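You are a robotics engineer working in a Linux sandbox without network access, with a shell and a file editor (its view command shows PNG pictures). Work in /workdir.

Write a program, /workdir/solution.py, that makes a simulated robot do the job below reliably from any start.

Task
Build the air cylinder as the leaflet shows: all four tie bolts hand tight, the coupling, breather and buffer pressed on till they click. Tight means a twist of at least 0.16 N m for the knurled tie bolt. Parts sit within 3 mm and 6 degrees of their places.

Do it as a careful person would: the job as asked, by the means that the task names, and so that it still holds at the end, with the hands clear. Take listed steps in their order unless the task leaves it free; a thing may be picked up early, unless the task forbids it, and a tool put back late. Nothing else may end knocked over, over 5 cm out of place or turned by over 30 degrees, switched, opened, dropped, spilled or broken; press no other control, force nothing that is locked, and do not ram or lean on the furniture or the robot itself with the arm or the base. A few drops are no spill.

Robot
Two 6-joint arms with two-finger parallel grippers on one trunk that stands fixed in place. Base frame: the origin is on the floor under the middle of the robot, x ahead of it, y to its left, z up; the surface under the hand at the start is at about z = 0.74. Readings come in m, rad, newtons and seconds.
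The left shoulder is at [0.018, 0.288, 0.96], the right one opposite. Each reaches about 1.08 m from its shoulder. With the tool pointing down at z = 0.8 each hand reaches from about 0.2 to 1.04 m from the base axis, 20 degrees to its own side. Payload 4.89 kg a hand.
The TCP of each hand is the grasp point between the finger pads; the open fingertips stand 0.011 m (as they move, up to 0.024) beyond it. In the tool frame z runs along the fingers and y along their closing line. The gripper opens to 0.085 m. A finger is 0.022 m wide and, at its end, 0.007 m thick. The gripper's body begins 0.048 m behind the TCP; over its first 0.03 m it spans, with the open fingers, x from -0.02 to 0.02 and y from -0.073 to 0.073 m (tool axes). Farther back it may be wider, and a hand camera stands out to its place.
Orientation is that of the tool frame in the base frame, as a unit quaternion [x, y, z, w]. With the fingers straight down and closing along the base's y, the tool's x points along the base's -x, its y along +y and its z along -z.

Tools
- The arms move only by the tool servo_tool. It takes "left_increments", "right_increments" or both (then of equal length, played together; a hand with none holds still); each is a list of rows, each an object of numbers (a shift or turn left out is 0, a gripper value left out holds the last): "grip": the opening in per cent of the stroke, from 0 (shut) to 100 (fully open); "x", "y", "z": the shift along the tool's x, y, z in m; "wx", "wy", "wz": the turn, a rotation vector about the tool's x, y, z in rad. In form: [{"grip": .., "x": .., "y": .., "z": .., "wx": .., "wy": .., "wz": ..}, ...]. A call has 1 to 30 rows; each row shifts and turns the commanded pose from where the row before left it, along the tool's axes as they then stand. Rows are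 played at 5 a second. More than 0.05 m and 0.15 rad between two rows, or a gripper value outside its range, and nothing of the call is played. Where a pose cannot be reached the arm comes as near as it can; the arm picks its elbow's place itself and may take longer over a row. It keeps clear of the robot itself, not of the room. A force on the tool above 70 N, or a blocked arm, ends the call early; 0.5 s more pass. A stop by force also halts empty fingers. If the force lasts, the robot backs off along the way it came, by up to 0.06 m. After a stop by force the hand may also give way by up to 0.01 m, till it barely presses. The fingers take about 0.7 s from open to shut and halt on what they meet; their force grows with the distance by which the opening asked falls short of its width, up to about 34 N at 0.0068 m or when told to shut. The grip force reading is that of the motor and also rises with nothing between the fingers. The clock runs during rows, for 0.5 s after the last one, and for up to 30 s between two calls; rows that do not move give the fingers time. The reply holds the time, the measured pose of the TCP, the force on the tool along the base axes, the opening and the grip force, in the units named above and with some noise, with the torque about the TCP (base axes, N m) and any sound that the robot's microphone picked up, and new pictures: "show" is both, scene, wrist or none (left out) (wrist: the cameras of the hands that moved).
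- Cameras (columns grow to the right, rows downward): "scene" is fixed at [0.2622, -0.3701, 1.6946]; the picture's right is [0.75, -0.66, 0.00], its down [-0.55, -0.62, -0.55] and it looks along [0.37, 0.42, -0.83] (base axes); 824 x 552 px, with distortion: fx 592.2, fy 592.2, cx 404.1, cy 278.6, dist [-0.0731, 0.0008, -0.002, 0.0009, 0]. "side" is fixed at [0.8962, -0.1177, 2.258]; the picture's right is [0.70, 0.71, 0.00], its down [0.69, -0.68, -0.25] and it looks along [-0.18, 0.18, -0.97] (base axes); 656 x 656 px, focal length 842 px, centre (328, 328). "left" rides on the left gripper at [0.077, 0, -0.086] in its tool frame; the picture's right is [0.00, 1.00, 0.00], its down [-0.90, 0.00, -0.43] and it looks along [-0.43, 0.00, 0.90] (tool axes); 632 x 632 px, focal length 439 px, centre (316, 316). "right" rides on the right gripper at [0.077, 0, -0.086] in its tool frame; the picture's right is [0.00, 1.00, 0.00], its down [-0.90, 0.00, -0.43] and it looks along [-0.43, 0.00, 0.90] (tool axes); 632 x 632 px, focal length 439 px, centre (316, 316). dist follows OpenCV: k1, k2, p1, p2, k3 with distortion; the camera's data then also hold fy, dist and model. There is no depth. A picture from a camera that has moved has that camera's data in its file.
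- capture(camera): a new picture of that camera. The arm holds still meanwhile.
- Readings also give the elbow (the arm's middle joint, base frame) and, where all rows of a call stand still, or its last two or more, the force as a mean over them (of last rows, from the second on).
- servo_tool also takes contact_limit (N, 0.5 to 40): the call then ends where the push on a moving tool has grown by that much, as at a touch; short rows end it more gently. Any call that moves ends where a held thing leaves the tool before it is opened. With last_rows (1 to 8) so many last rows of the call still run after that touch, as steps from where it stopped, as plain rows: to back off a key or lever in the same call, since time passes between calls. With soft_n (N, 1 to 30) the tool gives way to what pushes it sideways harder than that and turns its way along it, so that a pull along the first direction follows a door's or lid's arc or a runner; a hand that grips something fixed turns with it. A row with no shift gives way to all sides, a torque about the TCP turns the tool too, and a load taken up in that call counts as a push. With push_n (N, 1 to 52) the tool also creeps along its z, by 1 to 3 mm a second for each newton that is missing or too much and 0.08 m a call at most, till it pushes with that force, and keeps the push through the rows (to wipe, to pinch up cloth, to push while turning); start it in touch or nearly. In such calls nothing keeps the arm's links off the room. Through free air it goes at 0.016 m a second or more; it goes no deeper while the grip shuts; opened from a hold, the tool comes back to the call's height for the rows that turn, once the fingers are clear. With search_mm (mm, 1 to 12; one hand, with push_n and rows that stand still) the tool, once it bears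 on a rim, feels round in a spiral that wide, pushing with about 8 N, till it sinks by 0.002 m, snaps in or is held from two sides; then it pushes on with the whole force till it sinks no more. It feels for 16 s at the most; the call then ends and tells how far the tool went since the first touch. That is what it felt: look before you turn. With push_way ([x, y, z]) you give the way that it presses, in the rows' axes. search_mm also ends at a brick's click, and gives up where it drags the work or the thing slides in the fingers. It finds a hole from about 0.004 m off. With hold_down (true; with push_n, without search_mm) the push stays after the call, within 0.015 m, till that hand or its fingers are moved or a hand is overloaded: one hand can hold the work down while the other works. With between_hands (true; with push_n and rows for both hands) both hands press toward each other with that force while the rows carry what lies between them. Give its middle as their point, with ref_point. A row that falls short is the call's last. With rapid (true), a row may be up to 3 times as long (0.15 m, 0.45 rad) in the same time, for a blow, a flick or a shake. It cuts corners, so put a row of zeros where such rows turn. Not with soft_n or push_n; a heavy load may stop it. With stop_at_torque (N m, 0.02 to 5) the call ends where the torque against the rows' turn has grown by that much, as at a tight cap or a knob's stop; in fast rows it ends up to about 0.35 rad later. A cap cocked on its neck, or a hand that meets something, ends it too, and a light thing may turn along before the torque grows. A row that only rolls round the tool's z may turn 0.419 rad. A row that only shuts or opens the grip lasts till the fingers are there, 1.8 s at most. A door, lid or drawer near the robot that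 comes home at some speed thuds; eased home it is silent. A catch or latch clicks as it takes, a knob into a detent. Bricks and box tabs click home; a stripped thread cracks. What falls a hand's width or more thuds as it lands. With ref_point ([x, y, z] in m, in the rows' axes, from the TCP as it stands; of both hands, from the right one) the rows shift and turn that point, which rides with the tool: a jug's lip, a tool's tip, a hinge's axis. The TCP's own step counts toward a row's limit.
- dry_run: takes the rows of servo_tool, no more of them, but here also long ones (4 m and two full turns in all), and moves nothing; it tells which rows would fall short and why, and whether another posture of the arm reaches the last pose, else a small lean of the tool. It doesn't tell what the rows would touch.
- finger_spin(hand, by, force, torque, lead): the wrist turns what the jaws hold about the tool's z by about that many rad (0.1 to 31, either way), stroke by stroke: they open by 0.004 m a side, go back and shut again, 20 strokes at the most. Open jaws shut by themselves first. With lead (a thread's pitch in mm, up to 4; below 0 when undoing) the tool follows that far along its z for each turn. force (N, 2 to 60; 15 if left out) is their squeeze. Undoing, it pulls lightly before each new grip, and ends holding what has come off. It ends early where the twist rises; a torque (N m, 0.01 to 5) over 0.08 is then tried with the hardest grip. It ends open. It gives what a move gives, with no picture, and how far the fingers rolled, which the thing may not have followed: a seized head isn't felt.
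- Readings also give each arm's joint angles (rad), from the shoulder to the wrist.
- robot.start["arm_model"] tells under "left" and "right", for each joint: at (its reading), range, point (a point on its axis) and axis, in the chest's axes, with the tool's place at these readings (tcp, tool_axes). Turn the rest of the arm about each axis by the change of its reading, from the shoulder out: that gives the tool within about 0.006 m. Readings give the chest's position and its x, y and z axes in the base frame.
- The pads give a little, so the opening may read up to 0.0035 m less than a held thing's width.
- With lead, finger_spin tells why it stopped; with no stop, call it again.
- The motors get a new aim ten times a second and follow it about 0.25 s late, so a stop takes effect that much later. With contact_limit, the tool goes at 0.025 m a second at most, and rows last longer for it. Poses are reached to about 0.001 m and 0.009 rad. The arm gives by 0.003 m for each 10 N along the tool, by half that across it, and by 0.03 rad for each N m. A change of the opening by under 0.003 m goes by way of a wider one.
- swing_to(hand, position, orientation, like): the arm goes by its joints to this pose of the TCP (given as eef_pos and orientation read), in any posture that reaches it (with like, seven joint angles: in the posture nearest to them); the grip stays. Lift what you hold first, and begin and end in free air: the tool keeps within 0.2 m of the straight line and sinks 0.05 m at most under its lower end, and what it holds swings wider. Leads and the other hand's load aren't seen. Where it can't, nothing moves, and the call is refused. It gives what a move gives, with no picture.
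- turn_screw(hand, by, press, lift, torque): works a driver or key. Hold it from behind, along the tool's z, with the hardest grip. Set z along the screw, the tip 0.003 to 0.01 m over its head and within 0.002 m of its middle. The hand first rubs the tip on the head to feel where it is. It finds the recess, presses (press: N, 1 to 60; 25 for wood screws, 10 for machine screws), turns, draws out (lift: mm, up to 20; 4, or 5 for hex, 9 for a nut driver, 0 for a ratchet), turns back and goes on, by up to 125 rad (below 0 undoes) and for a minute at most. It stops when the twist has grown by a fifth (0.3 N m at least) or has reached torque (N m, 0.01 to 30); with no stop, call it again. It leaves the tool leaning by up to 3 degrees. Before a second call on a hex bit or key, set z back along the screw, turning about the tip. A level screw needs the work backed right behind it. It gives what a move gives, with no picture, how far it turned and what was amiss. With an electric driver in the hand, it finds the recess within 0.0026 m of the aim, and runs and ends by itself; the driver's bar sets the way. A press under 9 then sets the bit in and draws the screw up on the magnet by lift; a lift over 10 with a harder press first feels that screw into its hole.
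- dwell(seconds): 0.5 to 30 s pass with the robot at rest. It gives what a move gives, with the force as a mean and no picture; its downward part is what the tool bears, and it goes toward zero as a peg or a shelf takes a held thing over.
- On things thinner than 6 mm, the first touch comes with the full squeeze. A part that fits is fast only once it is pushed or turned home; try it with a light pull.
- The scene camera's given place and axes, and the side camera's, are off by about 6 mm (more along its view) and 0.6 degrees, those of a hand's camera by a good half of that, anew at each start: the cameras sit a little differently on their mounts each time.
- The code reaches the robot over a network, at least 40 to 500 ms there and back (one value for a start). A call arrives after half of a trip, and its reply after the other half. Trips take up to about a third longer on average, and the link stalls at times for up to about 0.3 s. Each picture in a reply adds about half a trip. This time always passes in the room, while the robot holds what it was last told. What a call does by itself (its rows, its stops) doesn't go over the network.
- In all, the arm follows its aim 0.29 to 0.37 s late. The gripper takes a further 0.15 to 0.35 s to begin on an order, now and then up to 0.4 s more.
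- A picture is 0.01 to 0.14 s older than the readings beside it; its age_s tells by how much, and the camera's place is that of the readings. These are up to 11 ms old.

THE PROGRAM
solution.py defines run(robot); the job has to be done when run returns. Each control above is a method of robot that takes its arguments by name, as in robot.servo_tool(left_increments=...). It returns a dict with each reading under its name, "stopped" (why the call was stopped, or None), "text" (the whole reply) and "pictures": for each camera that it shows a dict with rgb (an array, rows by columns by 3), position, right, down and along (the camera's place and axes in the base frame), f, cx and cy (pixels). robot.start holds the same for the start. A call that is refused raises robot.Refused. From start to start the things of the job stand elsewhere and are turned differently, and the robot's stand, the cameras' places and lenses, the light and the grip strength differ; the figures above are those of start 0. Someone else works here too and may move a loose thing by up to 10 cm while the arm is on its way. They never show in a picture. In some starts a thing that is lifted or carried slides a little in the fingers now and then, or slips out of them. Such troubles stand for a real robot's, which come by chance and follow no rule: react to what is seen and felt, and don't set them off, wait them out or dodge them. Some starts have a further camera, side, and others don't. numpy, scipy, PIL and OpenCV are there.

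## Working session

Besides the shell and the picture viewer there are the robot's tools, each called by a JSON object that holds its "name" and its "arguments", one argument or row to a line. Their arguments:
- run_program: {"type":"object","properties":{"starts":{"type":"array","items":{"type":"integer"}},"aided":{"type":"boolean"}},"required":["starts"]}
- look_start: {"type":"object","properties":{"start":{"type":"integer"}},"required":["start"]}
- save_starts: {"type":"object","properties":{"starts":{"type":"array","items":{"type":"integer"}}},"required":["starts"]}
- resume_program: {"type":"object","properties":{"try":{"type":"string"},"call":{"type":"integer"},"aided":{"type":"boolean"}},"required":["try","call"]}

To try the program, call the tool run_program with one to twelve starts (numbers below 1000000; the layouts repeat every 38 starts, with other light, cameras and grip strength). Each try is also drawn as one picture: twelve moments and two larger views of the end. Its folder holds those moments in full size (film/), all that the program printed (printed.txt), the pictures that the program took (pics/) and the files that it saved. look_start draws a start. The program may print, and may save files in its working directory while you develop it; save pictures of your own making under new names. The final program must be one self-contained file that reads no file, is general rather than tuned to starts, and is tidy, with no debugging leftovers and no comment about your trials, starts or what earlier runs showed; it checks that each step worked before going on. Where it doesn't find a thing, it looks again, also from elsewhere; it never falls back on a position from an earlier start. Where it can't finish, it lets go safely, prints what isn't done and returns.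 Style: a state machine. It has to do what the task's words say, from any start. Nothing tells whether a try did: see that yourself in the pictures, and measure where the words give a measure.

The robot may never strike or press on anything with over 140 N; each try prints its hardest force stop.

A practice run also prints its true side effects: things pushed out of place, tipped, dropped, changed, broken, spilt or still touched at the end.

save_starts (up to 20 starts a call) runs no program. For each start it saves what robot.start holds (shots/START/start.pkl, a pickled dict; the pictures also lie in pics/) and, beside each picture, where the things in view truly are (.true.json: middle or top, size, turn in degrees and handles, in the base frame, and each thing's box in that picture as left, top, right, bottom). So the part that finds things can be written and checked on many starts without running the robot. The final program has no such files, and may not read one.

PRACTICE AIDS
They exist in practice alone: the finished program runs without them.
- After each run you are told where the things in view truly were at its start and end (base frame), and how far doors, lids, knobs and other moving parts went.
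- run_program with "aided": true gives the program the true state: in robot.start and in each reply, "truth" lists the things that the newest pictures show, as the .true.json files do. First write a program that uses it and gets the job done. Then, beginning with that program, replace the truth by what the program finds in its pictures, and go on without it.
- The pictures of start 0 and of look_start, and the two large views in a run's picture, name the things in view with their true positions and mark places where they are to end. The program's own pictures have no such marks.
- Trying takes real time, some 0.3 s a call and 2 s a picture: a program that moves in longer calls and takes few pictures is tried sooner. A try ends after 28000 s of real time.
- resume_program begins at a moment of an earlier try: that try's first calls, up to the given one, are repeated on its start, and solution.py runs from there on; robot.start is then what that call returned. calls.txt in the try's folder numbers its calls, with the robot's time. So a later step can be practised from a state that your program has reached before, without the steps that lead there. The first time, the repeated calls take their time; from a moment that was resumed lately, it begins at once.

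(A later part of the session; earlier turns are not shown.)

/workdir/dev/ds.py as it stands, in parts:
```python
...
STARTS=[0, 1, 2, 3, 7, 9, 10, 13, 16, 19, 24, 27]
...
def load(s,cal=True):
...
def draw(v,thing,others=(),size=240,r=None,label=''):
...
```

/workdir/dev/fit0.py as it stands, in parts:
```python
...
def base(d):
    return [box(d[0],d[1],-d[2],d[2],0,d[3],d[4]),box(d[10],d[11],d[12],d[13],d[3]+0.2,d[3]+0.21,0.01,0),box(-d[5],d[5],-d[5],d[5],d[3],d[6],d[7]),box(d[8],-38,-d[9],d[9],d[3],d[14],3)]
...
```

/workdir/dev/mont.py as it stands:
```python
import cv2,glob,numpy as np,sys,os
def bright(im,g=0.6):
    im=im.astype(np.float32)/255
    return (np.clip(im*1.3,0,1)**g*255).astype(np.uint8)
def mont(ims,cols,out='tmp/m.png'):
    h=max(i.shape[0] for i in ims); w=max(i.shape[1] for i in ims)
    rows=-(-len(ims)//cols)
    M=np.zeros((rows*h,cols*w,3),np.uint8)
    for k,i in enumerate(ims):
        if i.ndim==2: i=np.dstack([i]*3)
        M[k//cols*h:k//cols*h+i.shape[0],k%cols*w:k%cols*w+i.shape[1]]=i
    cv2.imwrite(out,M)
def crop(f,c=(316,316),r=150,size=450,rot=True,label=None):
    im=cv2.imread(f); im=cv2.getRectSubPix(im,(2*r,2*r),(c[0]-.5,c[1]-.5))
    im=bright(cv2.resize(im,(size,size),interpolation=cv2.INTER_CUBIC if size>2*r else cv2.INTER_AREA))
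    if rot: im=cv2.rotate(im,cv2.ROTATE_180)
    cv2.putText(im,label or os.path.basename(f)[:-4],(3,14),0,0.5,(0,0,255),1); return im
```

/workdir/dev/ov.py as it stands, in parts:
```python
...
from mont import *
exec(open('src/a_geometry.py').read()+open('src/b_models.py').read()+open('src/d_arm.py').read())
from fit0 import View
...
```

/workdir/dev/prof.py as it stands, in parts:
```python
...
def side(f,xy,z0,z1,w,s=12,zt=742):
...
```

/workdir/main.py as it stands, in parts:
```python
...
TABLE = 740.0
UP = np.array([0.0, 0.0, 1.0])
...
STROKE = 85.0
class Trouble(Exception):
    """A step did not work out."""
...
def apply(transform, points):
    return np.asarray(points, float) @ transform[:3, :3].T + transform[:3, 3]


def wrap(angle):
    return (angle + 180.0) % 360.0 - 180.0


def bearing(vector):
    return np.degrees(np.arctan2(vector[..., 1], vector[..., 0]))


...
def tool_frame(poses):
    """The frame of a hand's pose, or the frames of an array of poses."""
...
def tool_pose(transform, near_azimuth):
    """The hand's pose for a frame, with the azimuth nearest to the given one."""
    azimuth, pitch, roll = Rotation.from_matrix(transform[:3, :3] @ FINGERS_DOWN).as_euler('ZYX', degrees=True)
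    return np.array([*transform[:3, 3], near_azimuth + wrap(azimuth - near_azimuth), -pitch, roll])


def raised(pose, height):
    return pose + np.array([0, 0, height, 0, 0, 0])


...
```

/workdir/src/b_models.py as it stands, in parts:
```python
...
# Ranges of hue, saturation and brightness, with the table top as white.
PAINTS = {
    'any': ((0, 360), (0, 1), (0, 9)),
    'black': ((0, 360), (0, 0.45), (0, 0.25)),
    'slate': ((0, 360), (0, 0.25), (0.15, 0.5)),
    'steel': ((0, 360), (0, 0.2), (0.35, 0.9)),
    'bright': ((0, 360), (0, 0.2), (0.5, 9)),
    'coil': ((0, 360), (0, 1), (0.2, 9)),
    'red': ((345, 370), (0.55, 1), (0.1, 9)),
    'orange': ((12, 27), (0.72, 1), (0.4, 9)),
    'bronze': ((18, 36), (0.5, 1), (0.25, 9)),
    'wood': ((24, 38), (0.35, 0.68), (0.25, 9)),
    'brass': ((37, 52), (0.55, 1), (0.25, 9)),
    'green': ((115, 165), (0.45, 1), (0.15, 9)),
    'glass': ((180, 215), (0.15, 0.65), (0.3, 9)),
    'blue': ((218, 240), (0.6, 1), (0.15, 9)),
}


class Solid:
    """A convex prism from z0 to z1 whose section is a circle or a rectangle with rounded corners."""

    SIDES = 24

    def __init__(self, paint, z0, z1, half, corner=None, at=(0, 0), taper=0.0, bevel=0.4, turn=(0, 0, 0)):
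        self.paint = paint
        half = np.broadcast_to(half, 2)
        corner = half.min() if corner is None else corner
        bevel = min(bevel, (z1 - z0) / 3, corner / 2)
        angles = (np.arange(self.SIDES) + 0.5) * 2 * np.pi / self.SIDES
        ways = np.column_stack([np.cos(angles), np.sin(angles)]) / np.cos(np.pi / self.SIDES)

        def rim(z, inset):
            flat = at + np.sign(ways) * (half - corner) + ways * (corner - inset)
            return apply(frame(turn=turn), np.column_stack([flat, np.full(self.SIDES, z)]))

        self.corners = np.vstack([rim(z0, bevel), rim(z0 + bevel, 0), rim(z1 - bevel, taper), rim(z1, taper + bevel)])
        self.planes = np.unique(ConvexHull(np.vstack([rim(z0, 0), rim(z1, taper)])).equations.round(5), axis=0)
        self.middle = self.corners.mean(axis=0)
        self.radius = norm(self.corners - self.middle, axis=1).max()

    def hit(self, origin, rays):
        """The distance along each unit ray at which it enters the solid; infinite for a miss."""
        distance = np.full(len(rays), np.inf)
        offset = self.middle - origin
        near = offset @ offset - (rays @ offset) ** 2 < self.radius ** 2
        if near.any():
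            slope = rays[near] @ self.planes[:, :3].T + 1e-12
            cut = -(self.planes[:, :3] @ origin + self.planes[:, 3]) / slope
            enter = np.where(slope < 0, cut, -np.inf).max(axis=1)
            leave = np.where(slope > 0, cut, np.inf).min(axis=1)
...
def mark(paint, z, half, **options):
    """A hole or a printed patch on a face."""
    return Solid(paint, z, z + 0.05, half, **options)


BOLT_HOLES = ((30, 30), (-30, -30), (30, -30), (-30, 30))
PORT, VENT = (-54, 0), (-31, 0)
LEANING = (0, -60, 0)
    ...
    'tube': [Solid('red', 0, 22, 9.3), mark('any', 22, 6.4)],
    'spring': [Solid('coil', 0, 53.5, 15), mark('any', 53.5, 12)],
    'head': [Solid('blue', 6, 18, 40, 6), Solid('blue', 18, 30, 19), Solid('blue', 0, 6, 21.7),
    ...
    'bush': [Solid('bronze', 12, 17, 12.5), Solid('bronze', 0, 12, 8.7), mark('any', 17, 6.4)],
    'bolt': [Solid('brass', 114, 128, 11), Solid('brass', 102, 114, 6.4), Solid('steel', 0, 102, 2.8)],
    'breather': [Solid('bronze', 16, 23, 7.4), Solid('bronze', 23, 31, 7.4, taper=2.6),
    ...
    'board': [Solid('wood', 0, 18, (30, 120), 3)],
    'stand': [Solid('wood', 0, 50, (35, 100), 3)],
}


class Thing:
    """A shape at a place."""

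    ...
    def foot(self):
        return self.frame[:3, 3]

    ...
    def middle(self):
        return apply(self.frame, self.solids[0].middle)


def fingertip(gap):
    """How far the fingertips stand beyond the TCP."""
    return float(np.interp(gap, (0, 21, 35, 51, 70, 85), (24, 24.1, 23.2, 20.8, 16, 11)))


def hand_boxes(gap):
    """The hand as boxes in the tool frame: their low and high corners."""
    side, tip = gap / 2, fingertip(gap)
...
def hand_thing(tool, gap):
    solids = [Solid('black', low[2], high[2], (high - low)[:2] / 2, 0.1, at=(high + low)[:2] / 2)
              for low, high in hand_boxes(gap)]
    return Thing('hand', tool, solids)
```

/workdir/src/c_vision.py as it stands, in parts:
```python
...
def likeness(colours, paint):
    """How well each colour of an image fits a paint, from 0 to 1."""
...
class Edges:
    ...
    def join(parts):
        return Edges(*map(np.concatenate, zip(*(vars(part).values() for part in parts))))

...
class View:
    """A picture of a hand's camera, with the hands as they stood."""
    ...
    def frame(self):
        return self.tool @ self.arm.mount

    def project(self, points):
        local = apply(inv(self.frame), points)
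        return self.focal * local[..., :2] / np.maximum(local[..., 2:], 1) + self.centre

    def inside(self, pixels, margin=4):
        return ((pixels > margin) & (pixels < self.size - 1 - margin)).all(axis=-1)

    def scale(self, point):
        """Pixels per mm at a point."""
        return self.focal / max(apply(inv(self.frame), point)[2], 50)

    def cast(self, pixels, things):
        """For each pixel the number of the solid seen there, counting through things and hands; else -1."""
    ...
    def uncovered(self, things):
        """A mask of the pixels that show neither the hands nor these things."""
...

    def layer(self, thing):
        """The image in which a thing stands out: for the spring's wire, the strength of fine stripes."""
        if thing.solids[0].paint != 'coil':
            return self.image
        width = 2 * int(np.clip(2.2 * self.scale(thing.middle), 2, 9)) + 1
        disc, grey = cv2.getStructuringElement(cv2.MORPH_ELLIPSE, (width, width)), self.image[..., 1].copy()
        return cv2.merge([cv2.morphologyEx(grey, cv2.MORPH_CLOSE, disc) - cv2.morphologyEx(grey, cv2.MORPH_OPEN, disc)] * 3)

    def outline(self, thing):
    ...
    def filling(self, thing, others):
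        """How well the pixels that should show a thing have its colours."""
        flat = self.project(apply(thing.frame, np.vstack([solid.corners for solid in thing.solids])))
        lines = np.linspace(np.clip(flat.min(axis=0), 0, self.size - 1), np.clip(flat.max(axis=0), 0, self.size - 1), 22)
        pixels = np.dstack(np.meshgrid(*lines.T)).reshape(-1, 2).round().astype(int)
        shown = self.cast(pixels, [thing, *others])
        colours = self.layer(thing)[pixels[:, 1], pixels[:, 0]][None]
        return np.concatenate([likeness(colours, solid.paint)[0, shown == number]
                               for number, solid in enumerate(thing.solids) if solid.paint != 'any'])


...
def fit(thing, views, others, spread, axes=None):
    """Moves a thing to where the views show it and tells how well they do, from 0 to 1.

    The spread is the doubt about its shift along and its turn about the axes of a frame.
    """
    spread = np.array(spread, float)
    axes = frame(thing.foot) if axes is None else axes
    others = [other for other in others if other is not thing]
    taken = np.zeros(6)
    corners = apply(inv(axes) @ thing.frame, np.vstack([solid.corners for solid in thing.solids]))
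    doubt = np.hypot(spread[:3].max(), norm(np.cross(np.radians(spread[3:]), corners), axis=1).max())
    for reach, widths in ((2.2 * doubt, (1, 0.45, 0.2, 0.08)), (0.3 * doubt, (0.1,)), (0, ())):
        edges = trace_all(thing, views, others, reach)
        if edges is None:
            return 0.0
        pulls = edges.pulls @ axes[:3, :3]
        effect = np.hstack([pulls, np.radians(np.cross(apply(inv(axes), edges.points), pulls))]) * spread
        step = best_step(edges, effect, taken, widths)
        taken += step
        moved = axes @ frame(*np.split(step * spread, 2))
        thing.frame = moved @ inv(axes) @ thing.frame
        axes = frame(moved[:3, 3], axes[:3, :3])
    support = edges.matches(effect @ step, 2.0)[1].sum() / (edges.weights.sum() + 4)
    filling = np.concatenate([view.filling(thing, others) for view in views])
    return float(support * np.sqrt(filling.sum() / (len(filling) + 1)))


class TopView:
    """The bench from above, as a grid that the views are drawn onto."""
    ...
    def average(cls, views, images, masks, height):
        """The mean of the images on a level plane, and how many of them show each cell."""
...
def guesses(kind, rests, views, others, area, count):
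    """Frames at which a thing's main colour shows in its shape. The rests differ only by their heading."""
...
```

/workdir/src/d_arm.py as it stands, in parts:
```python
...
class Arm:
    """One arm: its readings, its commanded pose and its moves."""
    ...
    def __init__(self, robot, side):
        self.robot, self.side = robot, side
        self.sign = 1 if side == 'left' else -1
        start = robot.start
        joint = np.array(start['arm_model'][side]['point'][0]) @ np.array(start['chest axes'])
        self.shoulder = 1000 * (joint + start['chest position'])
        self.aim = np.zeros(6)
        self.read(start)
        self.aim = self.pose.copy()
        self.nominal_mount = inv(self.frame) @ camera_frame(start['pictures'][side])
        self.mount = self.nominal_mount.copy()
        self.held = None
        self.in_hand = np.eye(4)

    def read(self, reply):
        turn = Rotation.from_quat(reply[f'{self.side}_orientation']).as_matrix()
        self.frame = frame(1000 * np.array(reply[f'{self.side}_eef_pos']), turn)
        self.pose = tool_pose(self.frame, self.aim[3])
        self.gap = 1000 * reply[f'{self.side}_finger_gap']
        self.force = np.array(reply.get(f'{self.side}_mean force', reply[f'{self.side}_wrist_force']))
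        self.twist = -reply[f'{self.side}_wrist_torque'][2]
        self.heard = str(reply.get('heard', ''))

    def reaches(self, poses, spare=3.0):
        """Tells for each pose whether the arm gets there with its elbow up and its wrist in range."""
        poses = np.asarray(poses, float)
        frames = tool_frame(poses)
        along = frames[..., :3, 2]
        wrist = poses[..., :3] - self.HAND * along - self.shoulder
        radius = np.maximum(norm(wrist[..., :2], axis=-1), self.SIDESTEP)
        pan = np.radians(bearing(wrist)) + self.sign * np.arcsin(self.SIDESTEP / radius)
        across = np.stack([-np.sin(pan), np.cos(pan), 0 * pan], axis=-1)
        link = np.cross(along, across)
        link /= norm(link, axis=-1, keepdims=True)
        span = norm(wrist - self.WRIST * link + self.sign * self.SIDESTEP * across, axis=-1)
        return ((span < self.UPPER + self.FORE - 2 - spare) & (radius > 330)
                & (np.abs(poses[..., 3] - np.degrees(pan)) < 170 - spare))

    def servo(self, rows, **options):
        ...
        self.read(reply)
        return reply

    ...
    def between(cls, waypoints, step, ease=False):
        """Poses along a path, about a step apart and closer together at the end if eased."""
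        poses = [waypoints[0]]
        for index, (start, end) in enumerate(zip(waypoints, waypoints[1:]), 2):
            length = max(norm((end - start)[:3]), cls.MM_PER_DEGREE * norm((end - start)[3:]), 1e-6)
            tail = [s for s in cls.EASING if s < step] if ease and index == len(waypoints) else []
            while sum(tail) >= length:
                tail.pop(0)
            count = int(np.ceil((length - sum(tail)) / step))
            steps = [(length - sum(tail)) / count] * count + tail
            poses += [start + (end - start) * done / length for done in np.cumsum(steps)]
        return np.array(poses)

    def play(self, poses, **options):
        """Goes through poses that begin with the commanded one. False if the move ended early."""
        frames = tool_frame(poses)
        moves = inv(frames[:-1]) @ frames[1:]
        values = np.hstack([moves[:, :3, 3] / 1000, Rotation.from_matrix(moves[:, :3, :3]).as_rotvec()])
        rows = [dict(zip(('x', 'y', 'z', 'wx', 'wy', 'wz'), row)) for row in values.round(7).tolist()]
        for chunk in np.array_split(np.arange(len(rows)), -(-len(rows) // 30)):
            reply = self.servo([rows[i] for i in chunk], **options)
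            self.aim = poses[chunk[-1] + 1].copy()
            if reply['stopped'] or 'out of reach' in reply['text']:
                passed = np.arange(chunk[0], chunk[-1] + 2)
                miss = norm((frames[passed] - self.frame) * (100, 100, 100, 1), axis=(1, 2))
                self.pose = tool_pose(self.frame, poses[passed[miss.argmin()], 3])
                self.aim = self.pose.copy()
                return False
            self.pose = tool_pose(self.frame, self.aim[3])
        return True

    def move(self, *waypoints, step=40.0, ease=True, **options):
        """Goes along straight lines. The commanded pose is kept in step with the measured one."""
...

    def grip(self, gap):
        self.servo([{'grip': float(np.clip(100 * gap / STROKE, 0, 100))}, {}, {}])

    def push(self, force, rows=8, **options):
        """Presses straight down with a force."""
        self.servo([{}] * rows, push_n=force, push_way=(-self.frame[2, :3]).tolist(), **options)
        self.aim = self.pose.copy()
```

View /workdir/tmp/m.png

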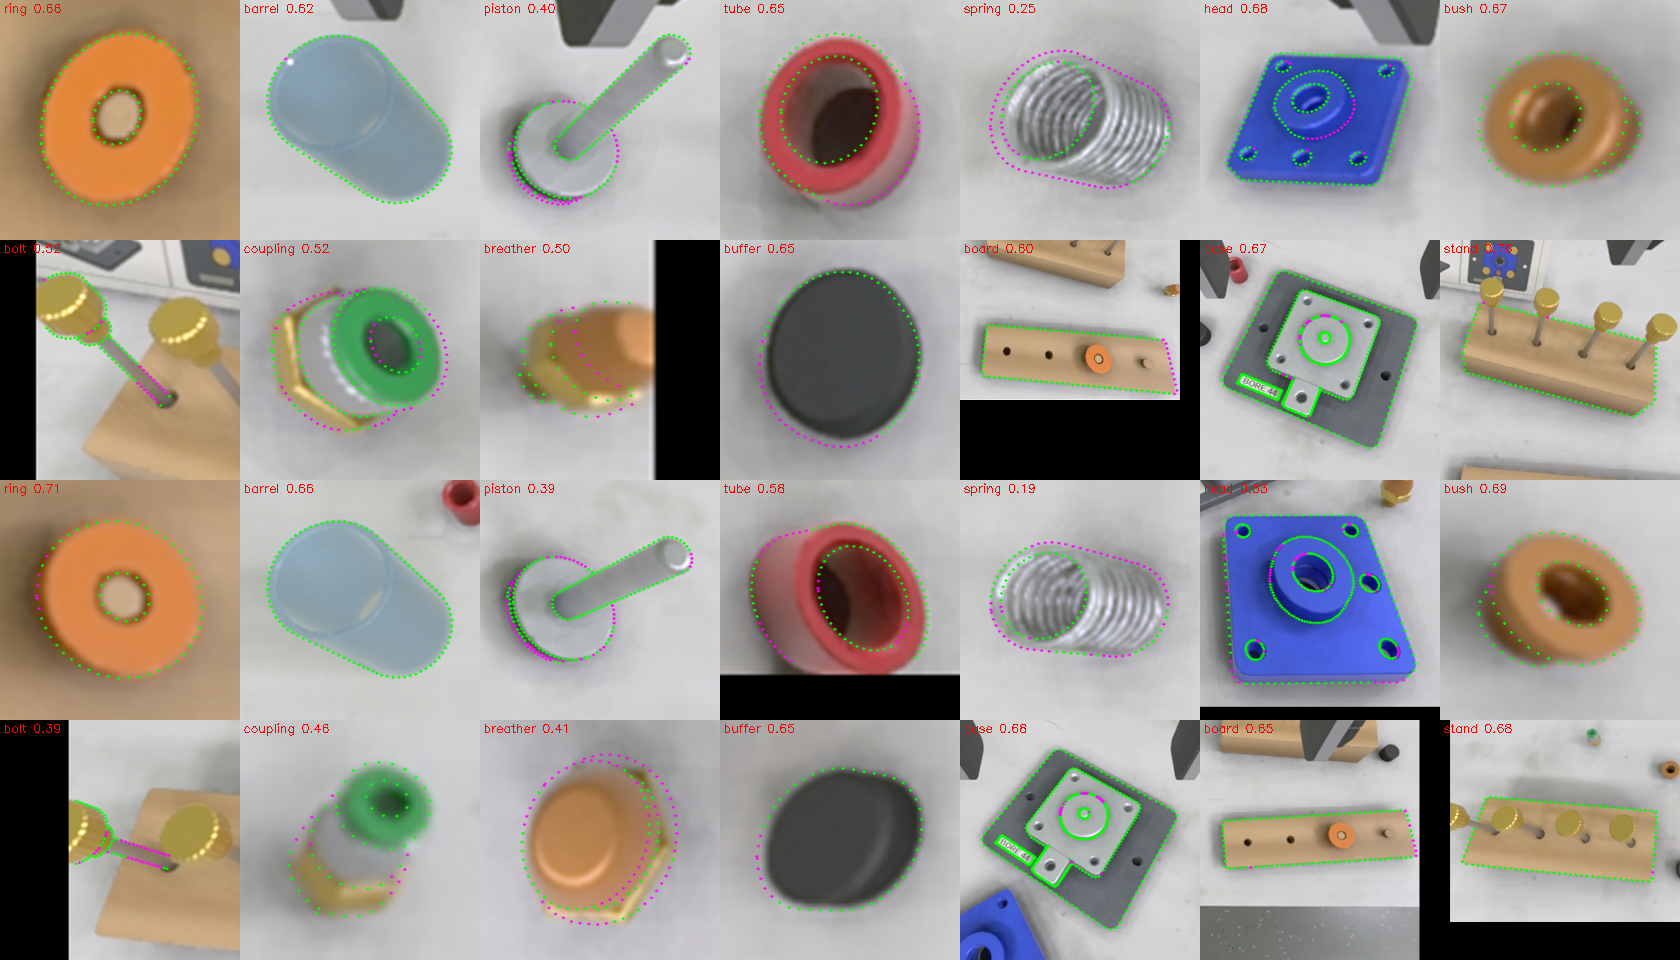

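```bash
cd /workdir; cat > dev/t_leaf.py <<'E'
from ds import *
ims=[];big=[]
for s in (0,2,13):
    A,V,W,T=load(s)
    w=[w for w in W if w.kind=='spring'][0]
    for v in [v for v in V if v.inside(v.project(w.middle),30) and v.cast(v.project(w.middle)[None],[])[0]<0 and v.scale(w.middle)>.8][:3]:
        v2=View.__new__(View); v2.__dict__.update(v.__dict__); v2.image=v.layer(w)*3; v2.trace=lambda *a:None
        ims+=[np.vstack([draw(v,w,W,160),draw(v2,w,W,160)])]
    t=T['leaflet',0]; F=frame(np.array(t['centre'])*1000,(0,0,t['yaw']+90))@frame(turn=(0,-60,0))
    if s==2: continue
    P=apply(F,np.dstack([*np.mgrid[0:-180:-1,240:-240:-1],np.full((180,480),2)]).reshape(-1,3))
    vs=sorted(V,key=lambda v:-(v.inside(v.project(P[::37]))&(v.cast(v.project(P[::37]),[])<0)).sum())[:3]
    big.append(np.hstack([(cv2.remap(v.image[...,::-1],v.project(P).reshape(180,480,2).astype(np.float32),None,1).clip(0,1.2)*200).astype(np.uint8) for v in vs]))
    v=vs[0]; im=cv2.cvtColor(cv2.remap(v.image,v.project(P).reshape(180,480,2).astype(np.float32),None,1),cv2.COLOR_RGB2HSV); print(im[120,368],im[105,390],im[140,330])
mont(ims,9); a=cv2.imread('tmp/m.png'); cv2.imwrite('tmp/m.png',np.vstack([a]+big))
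E
python dev/t_leaf.py
```

```text
[203.48   0.03   0.33] [234.39   0.75   0.87] [5.27 0.01 1.06]
[123.65   0.04   0.29] [234.3    0.73   0.87] [0.73 0.01 0.68]
```

View /workdir/tmp/m.png

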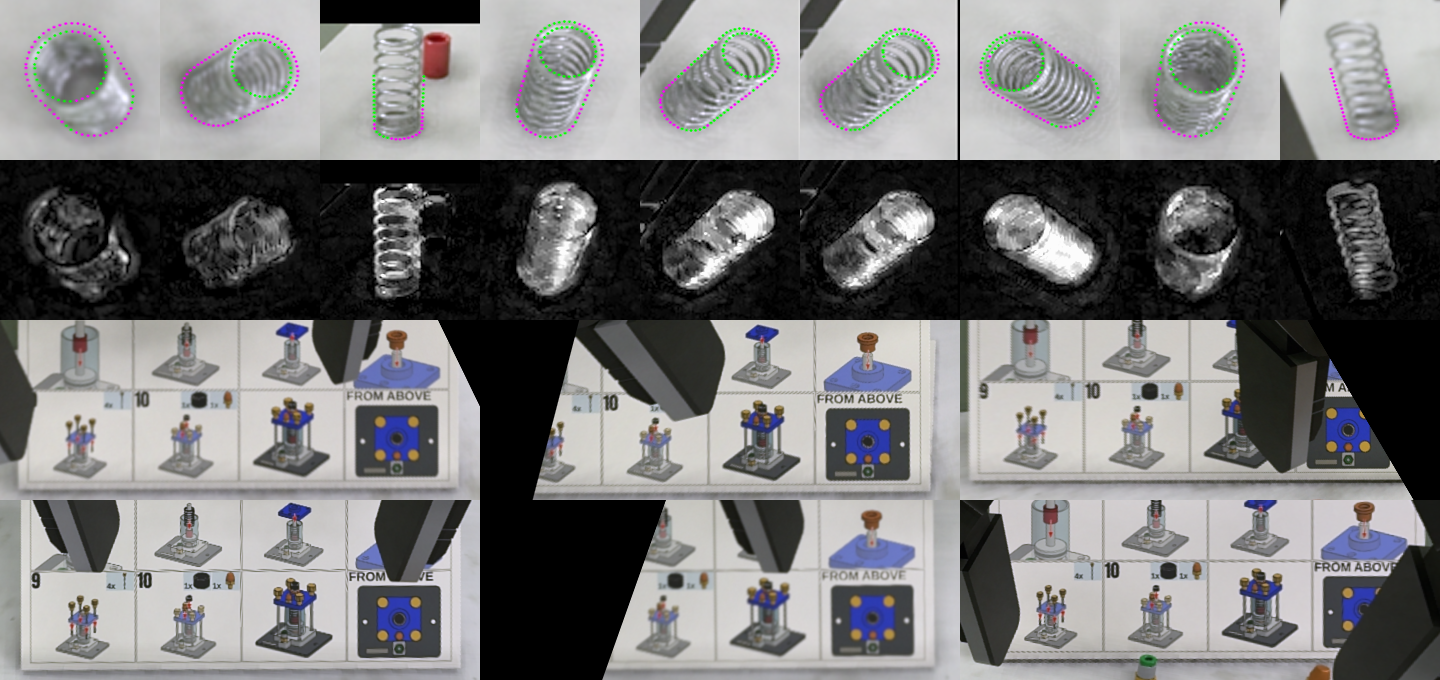

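```bash
cd /workdir; cat > dev/t_leaf.py <<'E'
from ds import *
for s in (0,2,13,3):
    A,V,W,T=load(s)
    t=T['leaflet',0]; F=frame([*np.array(t['centre'][:2])*1000,740],(0,0,t['yaw']+90))@frame((-96.5,0,0),(0,-60,0))
    P=apply(F,np.dstack([*np.mgrid[-15:110,-240:240],np.full((125,480),0)]).reshape(-1,3))
    for v in V:
        q=v.project(apply(F,[[0,-100,0],[95,-100,0],[0,-205,0],[95,-205,0]]))
        if not v.inside(q).all() or (v.cast(q,W)>=0).any(): continue
        im=cv2.remap(v.image,v.project(P).reshape(125,480,2).astype(np.float32),None,1)[:,:140]
        o=[]
        for m in (likeness(im,'blue')>.5,im.min(2)<0.5):
            n,l,st,c=cv2.connectedComponentsWithStats(cv2.morphologyEx(m.astype(np.uint8),cv2.MORPH_OPEN,np.ones((3,3)))); x,y,w,h,_=st[1+st[1:,4].argmax()]
            o+=[y-15+h/2,x-240+w/2,h/2,w/2]
        print(s,np.array(o))
E
python dev/t_leaf.py
```

```text
0 [  52.5 -151.    21.5   21.    50.  -151.5   34.    39.5]
0 [  51.5 -150.5   21.5   21.5   49.  -150.    34.    40. ]
0 [  53.5 -151.    21.5   21.    51.  -151.    34.    39. ]
13 [  53.  -152.    21.    21.    50.  -151.5   35.    39.5]
13 [  53.5 -153.    21.5   21.    51.  -153.    34.    39. ]
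3 [  45.  -132.5    3.     2.5   63.  -146.5   47.    46.5]
3 [  53.  -151.5   21.    21.5   50.5 -152.    34.5   40. ]
3 [  54.  -152.5   21.    21.5   51.  -153.    34.    39. ]
```

```bash
cd /workdir/src
python - <<'E'
import re
s=open('b_models.py').read()
a=s.index("PAINTS = {"); b=s.index("class Solid")
s=s[:a]+'''PAINTS = {
    'any': ((0, 360), (0, 1), (0, 9)),
    'black': ((0, 360), (0, 0.4), (0, 0.28)),
    'slate': ((0, 360), (0, 0.2), (0.2, 0.5)),
    'steel': ((0, 360), (0, 0.12), (0.45, 0.85)),
    'polished': ((0, 360), (0, 0.38), (0.3, 0.8)),
    'bright': ((0, 360), (0, 0.14), (0.55, 9)),
    'coil': ((340, 380), (0.13, 1), (0.2, 9)),
    'red': ((352, 368), (0.5, 1), (0.15, 9)),
    'orange': ((15, 25), (0.75, 1), (0.4, 9)),
    'bronze': ((23, 33), (0.61, 1), (0.25, 9)),
    'wood': ((27, 36), (0.35, 0.57), (0.3, 9)),
    'brass': ((38, 49), (0.55, 1), (0.25, 9)),
    'green': ((118, 142), (0.4, 1), (0.2, 9)),
    'glass': ((188, 212), (0.2, 0.5), (0.3, 9)),
    'blue': ((225, 238), (0.62, 1), (0.2, 9)),
}


'''+s[b:]
s=s.replace('''        self.radius = norm(self.corners - self.middle, axis=1).max()
''','''        self.radius = norm(self.corners - self.middle, axis=1).max()

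        spacing = 5 if self.radius < 70 else 10
        lines = [np.linspace(a, b, int((b - a) / spacing) + 2) for a, b in zip((*-half, z0), (*half, z1))]
        grid = np.array(np.meshgrid(*lines)).reshape(3, -1).T
        grid = grid[(np.abs(grid[:, :2]) == half).any(axis=1) | (grid[:, 2] == z1)]
        core = grid[:, :2].clip(corner - half, half - corner)
        bulge = grid[:, :2] - core
        grid[:, :2] = at + core + bulge * corner / np.maximum(norm(bulge, axis=1, keepdims=True), corner)
        self.skin = apply(frame(turn=turn), grid)
''')
s=s.replace("Solid('steel', 0, 102, 2.8)","Solid('polished', 0, 102, 2.8)")
s=s.replace("""    'stand': [Solid('wood', 0, 50, (35, 100), 3)],
""","""    'stand': [Solid('wood', 0, 50, (35, 100), 3)],
    'leaflet': [mark('blue', 0.2, 21.3, corner=3, at=(53, -151.5), turn=LEANING),
                mark('slate', 0.1, (34.3, 39.5), corner=4, at=(50.5, -151.5), turn=LEANING),
                Solid('any', -4, 0, (152.5, 211), 0.5, at=(152.5, 0), turn=LEANING),
                Solid('any', 0, 3, (95, 211), 0.5, at=(98, 0))],
""")
s=s.replace("[Solid('coil', 0, 53.5, 15), mark('any', 53.5, 12)]","[Solid('coil', 0, 53.5, 14.6, bevel=1)]")
s=s.replace("""        return apply(self.frame, self.solids[0].middle)
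""","""        return apply(self.frame, self.solids[0].middle)

    @property
    def corners(self):
        return apply(self.frame, np.vstack([solid.corners for solid in self.solids]))

    @property
    def skin(self):
        return apply(self.frame, np.vstack([solid.skin for solid in self.solids]))
""")
s+='''# ---------------------------------------------------------------- the leaflet's steps

@dataclass(frozen=True)
class Step:
    """Fitting one part. Heights on the cylinder count from the table."""

    kind: str
    width: float            # between the fingers
    hold: float             # height of the fingertips over the part's foot
    seat: float             # height of the part's foot in its place
    gates: tuple            # the heights at which it has to find a hole or a pin, each with whose that is
    at: tuple = (0, 0)
    floor: float = 0.0      # the fingertips stay above this height
    clicks: bool = False


OVER_ROD = (153, 'piston')
STEPS = (
    Step('coupling', 14.8, 19, 15, ((26, 'base'),), PORT, clicks=True),
    Step('ring', 32, -0.7, 32, ((36, 'base'),), floor=32.5),
    Step('barrel', 50, 58, 26, ((35, 'base'),)),
    Step('piston', 11.8, 90, 37, ((111, 'barrel'),)),
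    Step('tube', 18.6, 10, 51, (OVER_ROD,), floor=112.5),
    Step('spring', 30, 41, 51, (OVER_ROD,), floor=112.5),
    Step('head', 38, 19.5, 105, (OVER_ROD, (111, 'barrel'))),
    Step('bush', 25, 11, 123, (OVER_ROD,), floor=135.7),
    *(Step('bolt', 22, 115, 25, ((123, 'head'), (26, 'base')), at) for at in BOLT_HOLES),
    Step('breather', 14.8, 17, 112, ((123, 'head'),), VENT, floor=135.7, clicks=True),
    Step('buffer', 22, 6, 144, (OVER_ROD,), clicks=True),
)


'''
open('b_models.py','w').write(s)

s=open('c_vision.py').read()
s=s.replace('''for the spring's wire, the strength of fine stripes."""''','''for the spring, fine stripes are filled in with red."""''')
s=s.replace('''        return cv2.merge([cv2.morphologyEx(grey, cv2.MORPH_CLOSE, disc) - cv2.morphologyEx(grey, cv2.MORPH_OPEN, disc)] * 3)
''','''        light, dark = (cv2.morphologyEx(grey, way, disc) for way in (cv2.MORPH_CLOSE, cv2.MORPH_OPEN))
        return cv2.GaussianBlur(cv2.merge([light, dark, dark]), (0, 0), width / 8)
''')
s=s.replace("self.project(apply(thing.frame, np.vstack([solid.corners for solid in thing.solids])))","self.project(thing.corners)")
s=s.replace("apply(inv(axes) @ thing.frame, np.vstack([solid.corners for solid in thing.solids]))","apply(inv(axes), thing.corners)")
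open('c_vision.py','w').write(s)

s=open('d_arm.py').read()
s=s.replace("""        self.aim = np.zeros(6)
""","""        self.side_room = abs(self.shoulder[1]) + 50
        self.aim = np.zeros(6)
        self.clicked = False
""")
s=s.replace("""        self.heard = str(reply.get('heard', ''))
""","""        self.clicked |= any(sound in str(reply.get('heard')) for sound in ('snap', 'click'))
""")
s=s.replace('''        """Tells for each pose whether the arm gets there with its elbow up and its wrist in range."""''','''        """Tells for each pose whether the arm gets there, with its wrist in range and not far off the table's side."""''')
s=s.replace("""        span = norm(wrist - self.WRIST * link + self.sign * self.SIDESTEP * across, axis=-1)
        return ((span < self.UPPER + self.FORE - 2 - spare) & (radius > 330)
                & (np.abs(poses[..., 3] - np.degrees(pan)) < 170 - spare))
""","""        forearm_end = wrist - self.WRIST * link + self.sign * self.SIDESTEP * across
        ahead = -frames[..., :3, 0]
        roll = np.degrees(np.arctan2((np.cross(ahead, link) * along).sum(axis=-1), (ahead * link).sum(axis=-1)))
        return ((norm(forearm_end, axis=-1) < self.UPPER + self.FORE - 2 - spare) & (radius > 330)
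                & (np.abs(roll) < 170 - spare) & (np.abs(poses[..., 3] - np.degrees(pan) - roll) < 90)
                & (self.sign * (forearm_end + self.shoulder)[..., 1] < self.side_room - spare))
""")
s=s.replace("""            if reply['stopped'] or 'out of reach' in reply['text']:
""","""            if reply['stopped'] or 'out of reach' in reply['text'] or norm((self.pose - self.aim)[:3]) > 15:
""")
s=s.replace("""    def grip(self, gap):""",'''    def settle(self, pose):
        """Goes to a nearby pose and trims what error is left."""
        self.move(pose, step=10)
        for _ in range(3):
            if norm((self.pose - pose)[:2]) < 0.35:
                break
            self.aim += 0.7 * (self.pose - self.aim)
            self.move(pose, step=1, ease=False)

    def grip(self, gap):''')
open('d_arm.py','w').write(s)
E
cat > e_bench.py <<'E'
# ---------------------------------------------------------------- the bench

SEEN = 0.25         # the least score of a fit that counts as seeing a thing
ON_TABLE = np.array([1, 1, 0, 0, 0, 1])
HEADINGS = {'base': range(0, 360, 10), 'head': range(0, 360, 10), 'leaflet': range(-45, 46, 5),
            'board': range(-90, 90, 4), 'stand': range(-90, 90, 4)}
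PERCHES = {'ring': 24, 'bolt': 6}       # heights at which the board and the stand hold their parts


def resting(kind, pitch=0.0, heading=0.0, height=0.0):
    """The frame of a thing that rests at the origin, pitched over by an angle."""
    turn = frame(turn=(0, 0, heading)) @ frame(turn=(0, pitch, 0))
    lowest = Thing(kind, turn).corners[:, 2].min() if pitch else 0
    return frame((0, 0, TABLE + height - lowest)) @ turn


def box_distance(points, boxes):
    near = ((points > boxes.min(axis=(0, 1)) - 40) & (points < boxes.max(axis=(0, 1)) + 40)).all(axis=1)
    points = points[near, None]
    return np.maximum(boxes[:, 0] - points, points - boxes[:, 1]).max(axis=2).min(initial=40)


class Bench:
    """What is known to stand on the table, and looking and moving among it."""

    def __init__(self, robot):
        self.arms = Arm(robot, 'left'), Arm(robot, 'right')
        self.things = []
        self.area = np.array([[540.0, -500.0], [1250.0, 500.0]])

    def partner(self, arm):
        return self.arms[arm is self.arms[0]]

    def look(self, arm):
        reply = arm.servo([{}], show='wrist')
        return View(reply['pictures'][arm.side], arm, self.arms)

    def measure_table(self, views):
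        """Finds how far the table top is seen to reach to the front and to the sides."""
        maps = [likeness(view.image, 'bright') for view in views]
        top, count = TopView.average(views, maps, [view.uncovered([]) for view in views], TABLE)
        table = (top > 0.5) & (count > 0.5)
        column, row = ((np.array([850, 0]) - TopView.ORIGIN) / TopView.CELL).astype(int)
        rows = table[:, column - 110:column + 110].mean(axis=1) > 0.15
        columns = table[row - 180:row + 180].mean(axis=0) > 0.15
        self.area[:, 1] = TopView.CELL * np.array([-rows[row::-1].argmin(), rows[row:].argmin()])
        self.area[0, 0] = 850 - TopView.CELL * columns[column::-1].argmin()
        for arm, edge in zip(self.arms, self.area[::-1, 1]):
            arm.side_room = max(arm.side_room, abs(edge) + 35)

    def search(self, kind, views, pitch=0.0, height=0.0, area=None, count=5):
        """Things of a kind that the views show apart from the known ones, as (score, thing), best first."""
        headings = HEADINGS.get(kind, range(0, 360, 15) if pitch % 180 else [0])
        rests = [resting(kind, pitch, heading, height) for heading in headings]
        area = self.area if area is None else area.clip(*self.area)
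        found = []
        for guess in guesses(kind, rests, views, self.things, area, count):
            thing = Thing(kind, guess)
            near = [view for view in views if view.inside(view.project(thing.middle), -30)]
            near = sorted(near, key=lambda view: norm(view.frame[:3, 3] - thing.middle))[:6]
            spread = ON_TABLE * (4, 4, 0, 0, 0, 4 * (len(rests) > 1))
            found.append((fit(thing, near, self.things, spread, frame(thing.middle)), thing))
        return sorted((entry for entry in found if entry[0] > SEEN), key=lambda entry: -entry[0])

    def obstacles(self, arm, ignored=(), with_partner=True):
        """Points on everything that an arm has to keep clear of."""
        things = [thing for thing in self.things if thing is not arm.held and thing not in ignored]
        if with_partner:
            things.append(hand_thing(self.partner(arm).frame, self.partner(arm).gap))
        return np.vstack([thing.skin for thing in things])

    @staticmethod
    def clearance(pose, gap, obstacles, carrier=None):
        """The distance of a hand, and of what a carrier holds, from the obstacles and the table."""
        tool = tool_frame(pose)
        bodies = [(tool, hand_boxes(gap))]
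        if carrier and carrier.held:
            corners = Thing(carrier.held.kind, np.eye(4)).corners
            bodies.append((tool @ carrier.in_hand, np.array([[corners.min(axis=0), corners.max(axis=0)]])))
        return min(min(box_distance(apply(inv(place), obstacles), boxes),
                       (boxes * place[2, :3]).min(axis=1).sum(axis=1).min() + place[2, 3] - TABLE)
                   for place, boxes in bodies)

    def route(self, arm, goal):
        """Waypoints up, across and down to a pose, as low as is clear."""
        obstacles = self.obstacles(arm)
        for level in np.arange(min(arm.aim[2], goal[2]), 1130, 15):
            ends = [raised(pose, max(0, level - pose[2])) for pose in (arm.aim, goal)]
            across = arm.between(ends, 75)
            for _ in range(40):
                beyond = ~arm.reaches(across, spare=1)
                inward = (400, arm.sign * 300) - across[beyond, :2]
                across[beyond, :2] += 5 * inward / norm(inward, axis=1, keepdims=True)
            if arm.reaches(across, spare=0).all() and all(
                    self.clearance(pose, arm.gap, obstacles, arm) > 16 for pose in arm.between(across, 20)):
                return [*across, goal]
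        raise Trouble(f'the {arm.side} arm has no clear way')

    def travel(self, arm, goal, ease=True):
        arrived = arm.move(*self.route(arm, np.array(goal, float)), step=26 if arm.held else 40, ease=ease)
        arm.check_hold()
        if not arrived:
            raise Trouble(f'the {arm.side} arm was stopped on its way')

    def park(self, arm):
        rest = np.array([500, arm.sign * 330, 1020, 0, 0, 0])
        if norm(arm.aim - rest) > 20:
            self.travel(arm, rest, ease=False)

    def view_poses(self, arm, target, azimuth, elevation, distance):
        """Clear poses from which an arm's camera sees a point, the nearest to the wish first."""
        changes = np.array(list(itertools.product(range(-70, 71, 10), range(-30, 31, 6), (-30, 0, 30, 70, 120, 200))))
        changes = changes[np.argsort(norm(changes / (14, 8, 45), axis=1), kind='stable')]
        azimuths, elevations, distances = (changes + (azimuth, elevation, distance)).T
        sight = np.degrees(np.arccos(arm.mount[2, 2]))
        poses = np.zeros((len(changes), 6))
        poses[:, 3], poses[:, 4] = azimuths, 90 - sight - elevations
        cameras = tool_frame(poses) @ arm.mount
        eyes = target - cameras[:, :3, 2] * distances[:, None]
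        poses[:, :3] = eyes - cameras[:, :3, 3]
        usable = arm.reaches(poses, spare=6) & (elevations > 14) & (elevations < 95)
        obstacles = self.obstacles(arm)
        afar = obstacles[norm((obstacles - target)[:, :2], axis=1) > 70] - target
        for pose, eye in zip(poses[usable], eyes[usable]):
            line = eye - target
            nearest = np.outer((afar @ line / (line @ line)).clip(0, 1), line)
            if norm(afar - nearest, axis=1).min() > 14 and self.clearance(pose, arm.gap, obstacles) > 25:
                yield pose

    def look_at(self, arm, target, azimuth=None, elevation=60, distance=240):
        """Takes a picture of a point; the azimuth is that of the line of sight, from the shoulder if none is given."""
        azimuth = bearing(target - arm.shoulder) if azimuth is None else azimuth
        if arm.gap < STROKE - 5:
            arm.grip(STROKE)
        pose = next(self.view_poses(arm, target, azimuth, elevation, distance), None)
        if pose is None:
            raise Trouble(f'the {arm.side} camera has no view')
        self.travel(arm, pose)
        return self.look(arm)


# ---------------------------------------------------------------- planning a grip

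@dataclass
class Grip:
    """A way to hold a part: the hand's tilt from the part's axis, and where that axis crosses the fingertips."""

    step: Step
    tilt: float
    crossing: float
    height: float

    @staticmethod
    def from_above(step, tilt):
        crossing = np.clip(0.35 * tilt, -6, 6)
        return Grip(step, tilt, crossing, step.hold + (11 - abs(crossing)) * np.sin(np.radians(abs(tilt))))

    def poses(self, place, azimuths):
        """The hand's poses for the part at a place."""
        azimuths = np.asarray(azimuths, float)
        axis = place[:3, 2]
        ahead = axis[0] * np.cos(np.radians(azimuths)) + axis[1] * np.sin(np.radians(azimuths))
        poses = np.zeros((*azimuths.shape, 6))
        poses[..., 3], poses[..., 4] = azimuths, wrap(self.tilt - np.degrees(np.arctan2(ahead, axis[2])))
        tips = tool_frame(poses)[..., :3, :3] @ (self.crossing, 0, fingertip(self.step.width))
        poses[..., :3] = apply(place, (0, 0, self.height)) - tips
        return poses


@dataclass
class Transfer:
    """A plan for taking a part to a place."""

    arm: Arm
    grip: Grip
    pick_azimuth: float
    place_azimuth: float
    goal: np.ndarray


AZIMUTHS = np.arange(-210.0, 211.0, 10.0)
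OPENING, RELEASE = 16.0, 7.0    # how much wider than a part the fingers open to take it and to let it go


def grip_costs(arm, grip, place, azimuths, rise, extra, obstacles):
    """How awkward it is to come down on a part at each azimuth; infinite where the hand can't."""
    poses = grip.poses(place, azimuths)
    costs = np.full(len(poses), np.inf)
    for index in np.flatnonzero(arm.reaches(poses) & arm.reaches(raised(poses, rise))):
        room = min(box_distance(apply(inv(tool_frame(raised(poses[index], height))), obstacles),
                                hand_boxes(grip.step.width + extra)) for height in (0, 25, 55))
        if room > 0.8 and Bench.clearance(poses[index], grip.step.width, obstacles) > 0.4:
            costs[index] = 60 / min(room, 15)
    return costs


def plan_fitting(bench, step, part, seat):
    """Chooses the arm, the tilt and the azimuths for taking an upright part to its seat; None if there are none."""
    goal = frame((0, 0, max(0, step.floor - step.hold - step.seat))) @ seat
    obstacles = bench.obstacles(bench.arms[0], [part], with_partner=False)
    around = [obstacles[(obstacles[:, 2] > place[2, 3] + step.hold) & (norm(obstacles - place[:3, 3], axis=1) < 350)]
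              for place in (part.frame, goal)]
    best, least = None, np.inf
    for tilt, arm in itertools.product(range(0, 56, 5), bench.arms):
        if tilt > least:
            break
        grip = Grip.from_above(step, tilt)
        turn = wrap(bearing(goal[:3, 0]) - bearing(part.frame[:3, 0])) if step.kind == 'head' else 0
        starts = AZIMUTHS - turn % 10
        placing = grip_costs(arm, grip, goal, AZIMUTHS, TABLE + step.gates[0][0] + 22 - goal[2, 3], RELEASE, around[1])
        if np.isinf(placing).all():
            continue
        picking = grip_costs(arm, grip, part.frame, starts, 65, OPENING, around[0])
        picking += 0.03 * np.abs(starts - bearing(part.foot - arm.shoulder)) + 0.01 * norm(part.foot - arm.shoulder)
        placing += 0.06 * np.abs(AZIMUTHS + arm.sign * 20)
        costs = tilt + picking[:, None] + placing
        if step.kind == 'head':
            costs[np.abs(wrap(AZIMUTHS - starts[:, None] - turn)) > 1] = np.inf
        if costs.min() < least:
            pick, place = np.unravel_index(costs.argmin(), costs.shape)
            best, least = Transfer(arm, grip, starts[pick], AZIMUTHS[place], goal), costs.min()
    return best


def plan_turning(bench, step, place):
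    """The arm, the grip and the range of azimuths for turning a bolt in long strokes."""
    for tilt in range(0, 41, 4):
        grip = Grip.from_above(step, tilt)
        arm = min(bench.arms, key=lambda each: norm(place[:3, 3] - each.shoulder))
        azimuths = AZIMUTHS + round(bearing(place[:3, 3] - arm.shoulder))
        fine = np.r_[False, arm.reaches(raised(grip.poses(place, azimuths), 25)), False]
        middle = len(fine) // 2
        last, first = middle + fine[middle:].argmin() - 2, middle - fine[middle::-1].argmin()
        if last - first >= 11:
            return arm, grip, azimuths[last], azimuths[first]
    raise Trouble('a tie bolt is out of reach')


E
python - <<'E'
s=open('d_arm.py').read()
s=s.replace("""    def push(self""",'''    def check_hold(self):
        """Keeps a held thing's place up to date, and raises if it is no longer between the fingers."""
        if self.held:
            self.held.frame = self.frame @ self.in_hand
            if self.gap < 3:
                raise Trouble(f'the {self.held.kind} slipped out of the fingers')

    def push(self''')
s=s.replace('''        poses = [waypoints[0]]
        for index''','''        poses = [waypoints[0]]
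        turns = [pose for pose, after in zip(waypoints[1:-1], waypoints[2:])
                 if min(norm(pose - waypoints[0]), norm(after - pose)) > 0.01]
        waypoints = [waypoints[0], *turns, waypoints[-1]]
        for index''')
open('d_arm.py','w').write(s)
E
cat > f_job.py <<'E'
# ---------------------------------------------------------------- the job

TIGHT = 0.22        # N m to which the tie bolts are turned
FREE_TURNS = 3.4    # turns that a tie bolt runs down before its collar nears the head


class Job:
    """The state machine. Each state is a method that returns the next state."""

    def __init__(self, robot):
        self.robot = robot
        self.bench = Bench(robot)
        self.views = []
        self.base = None
        self.built = {}
        self.tight = False
        self.step = self.part = self.plan = None
        self.setbacks = 0

    def run(self):
        state = self.survey
        while state:
            try:
                state = state()
            except (Trouble, self.robot.Refused) as trouble:
                print(f'Setback: {trouble}')
                state = self.stop

    # ---- helpers

    @property
    def arm(self):
        return self.plan.arm

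    def host(self, kind):
        return next(thing for thing in (self.base, *self.built.values()) if thing.kind == kind)

    def seat(self, step):
        return self.base.frame @ frame((*step.at, step.seat))

    def refit_base(self, views):
        """Follows the base, with all that is built on it, to where the views show it."""
        before = self.base.frame
        if fit(self.base, views, self.bench.things, ON_TABLE * (2, 2, 0, 0, 0, 1)) < SEEN:
            self.base.frame = before
            raise Trouble('the base is not where it was')
        for thing in self.built.values():
            thing.frame = self.base.frame @ inv(before) @ thing.frame

    def refit_part(self, view, doubt):
        """Follows the loose part to where a view shows it. False if it is not there."""
        before = self.part.frame
        sway = 0.7 * (self.step.kind == 'bolt')
        spread = (doubt, doubt, 0, sway, sway, doubt * (self.step.kind == 'head'))
        seen = fit(self.part, [view], self.bench.things, spread, frame(self.part.middle)) > SEEN
        if not seen:
            self.part.frame = before
        return seen

    def refit_held(self, views):
        """Measures how the part sits in the fingers, allowing for a slide."""
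        arm, part = self.arm, self.part
        arm.check_hold()
        pads = arm.frame @ frame((0, 0, fingertip(arm.gap) - 6))
        spin = 1.0 * (part.kind == 'head')
        slid = Thing(part.kind, part.frame)
        others = [thing for thing in self.bench.things if thing is not part]
        score = fit(part, views, others, (0.5, 0.3, 0.5, 0.5, 1, spin), pads)
        slid_score = fit(slid, views, others, (3, 0.3, 4, 0.5, 6, 3 * spin), pads)
        if slid_score > 1.15 * score:
            part.frame, score = slid.frame, slid_score
        arm.in_hand = inv(arm.frame) @ part.frame
        return score

    def pose_for(self, host, height, like):
        """The pose, like a given one, that holds the part upright over its place on a host."""
        turn = (tool_frame(like) @ self.arm.in_hand)[:3, :3]
        turn = Rotation.align_vectors([UP], [turn[:, 2]])[0].as_matrix() @ turn
        if self.step.kind == 'head':
            turn = self.base.frame[:3, :3]
        spot = apply(host.frame, (*self.step.at, 0))[:2]
        return tool_pose(frame((*spot, TABLE + height), turn) @ inv(self.arm.in_hand), like[3])

    def lower(self, pose, force=5):
        """Goes down to a pose until something resists. Tells by how much the hand stayed above it."""
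        self.arm.move(pose, step=3.5, ease=False, contact_limit=force)
        self.arm.check_hold()
        return self.arm.pose[2] - pose[2]

    # ---- states: finding things

    def survey(self):
        """Looks the table over from both hands, going no farther out than the table is seen to reach."""
        bench = self.bench
        self.views = []

        def visit(arm, stations):
            for x, y in stations:
                bench.travel(arm, (x, arm.sign * y, 1040, 0, (x - 790) / 13, 0))
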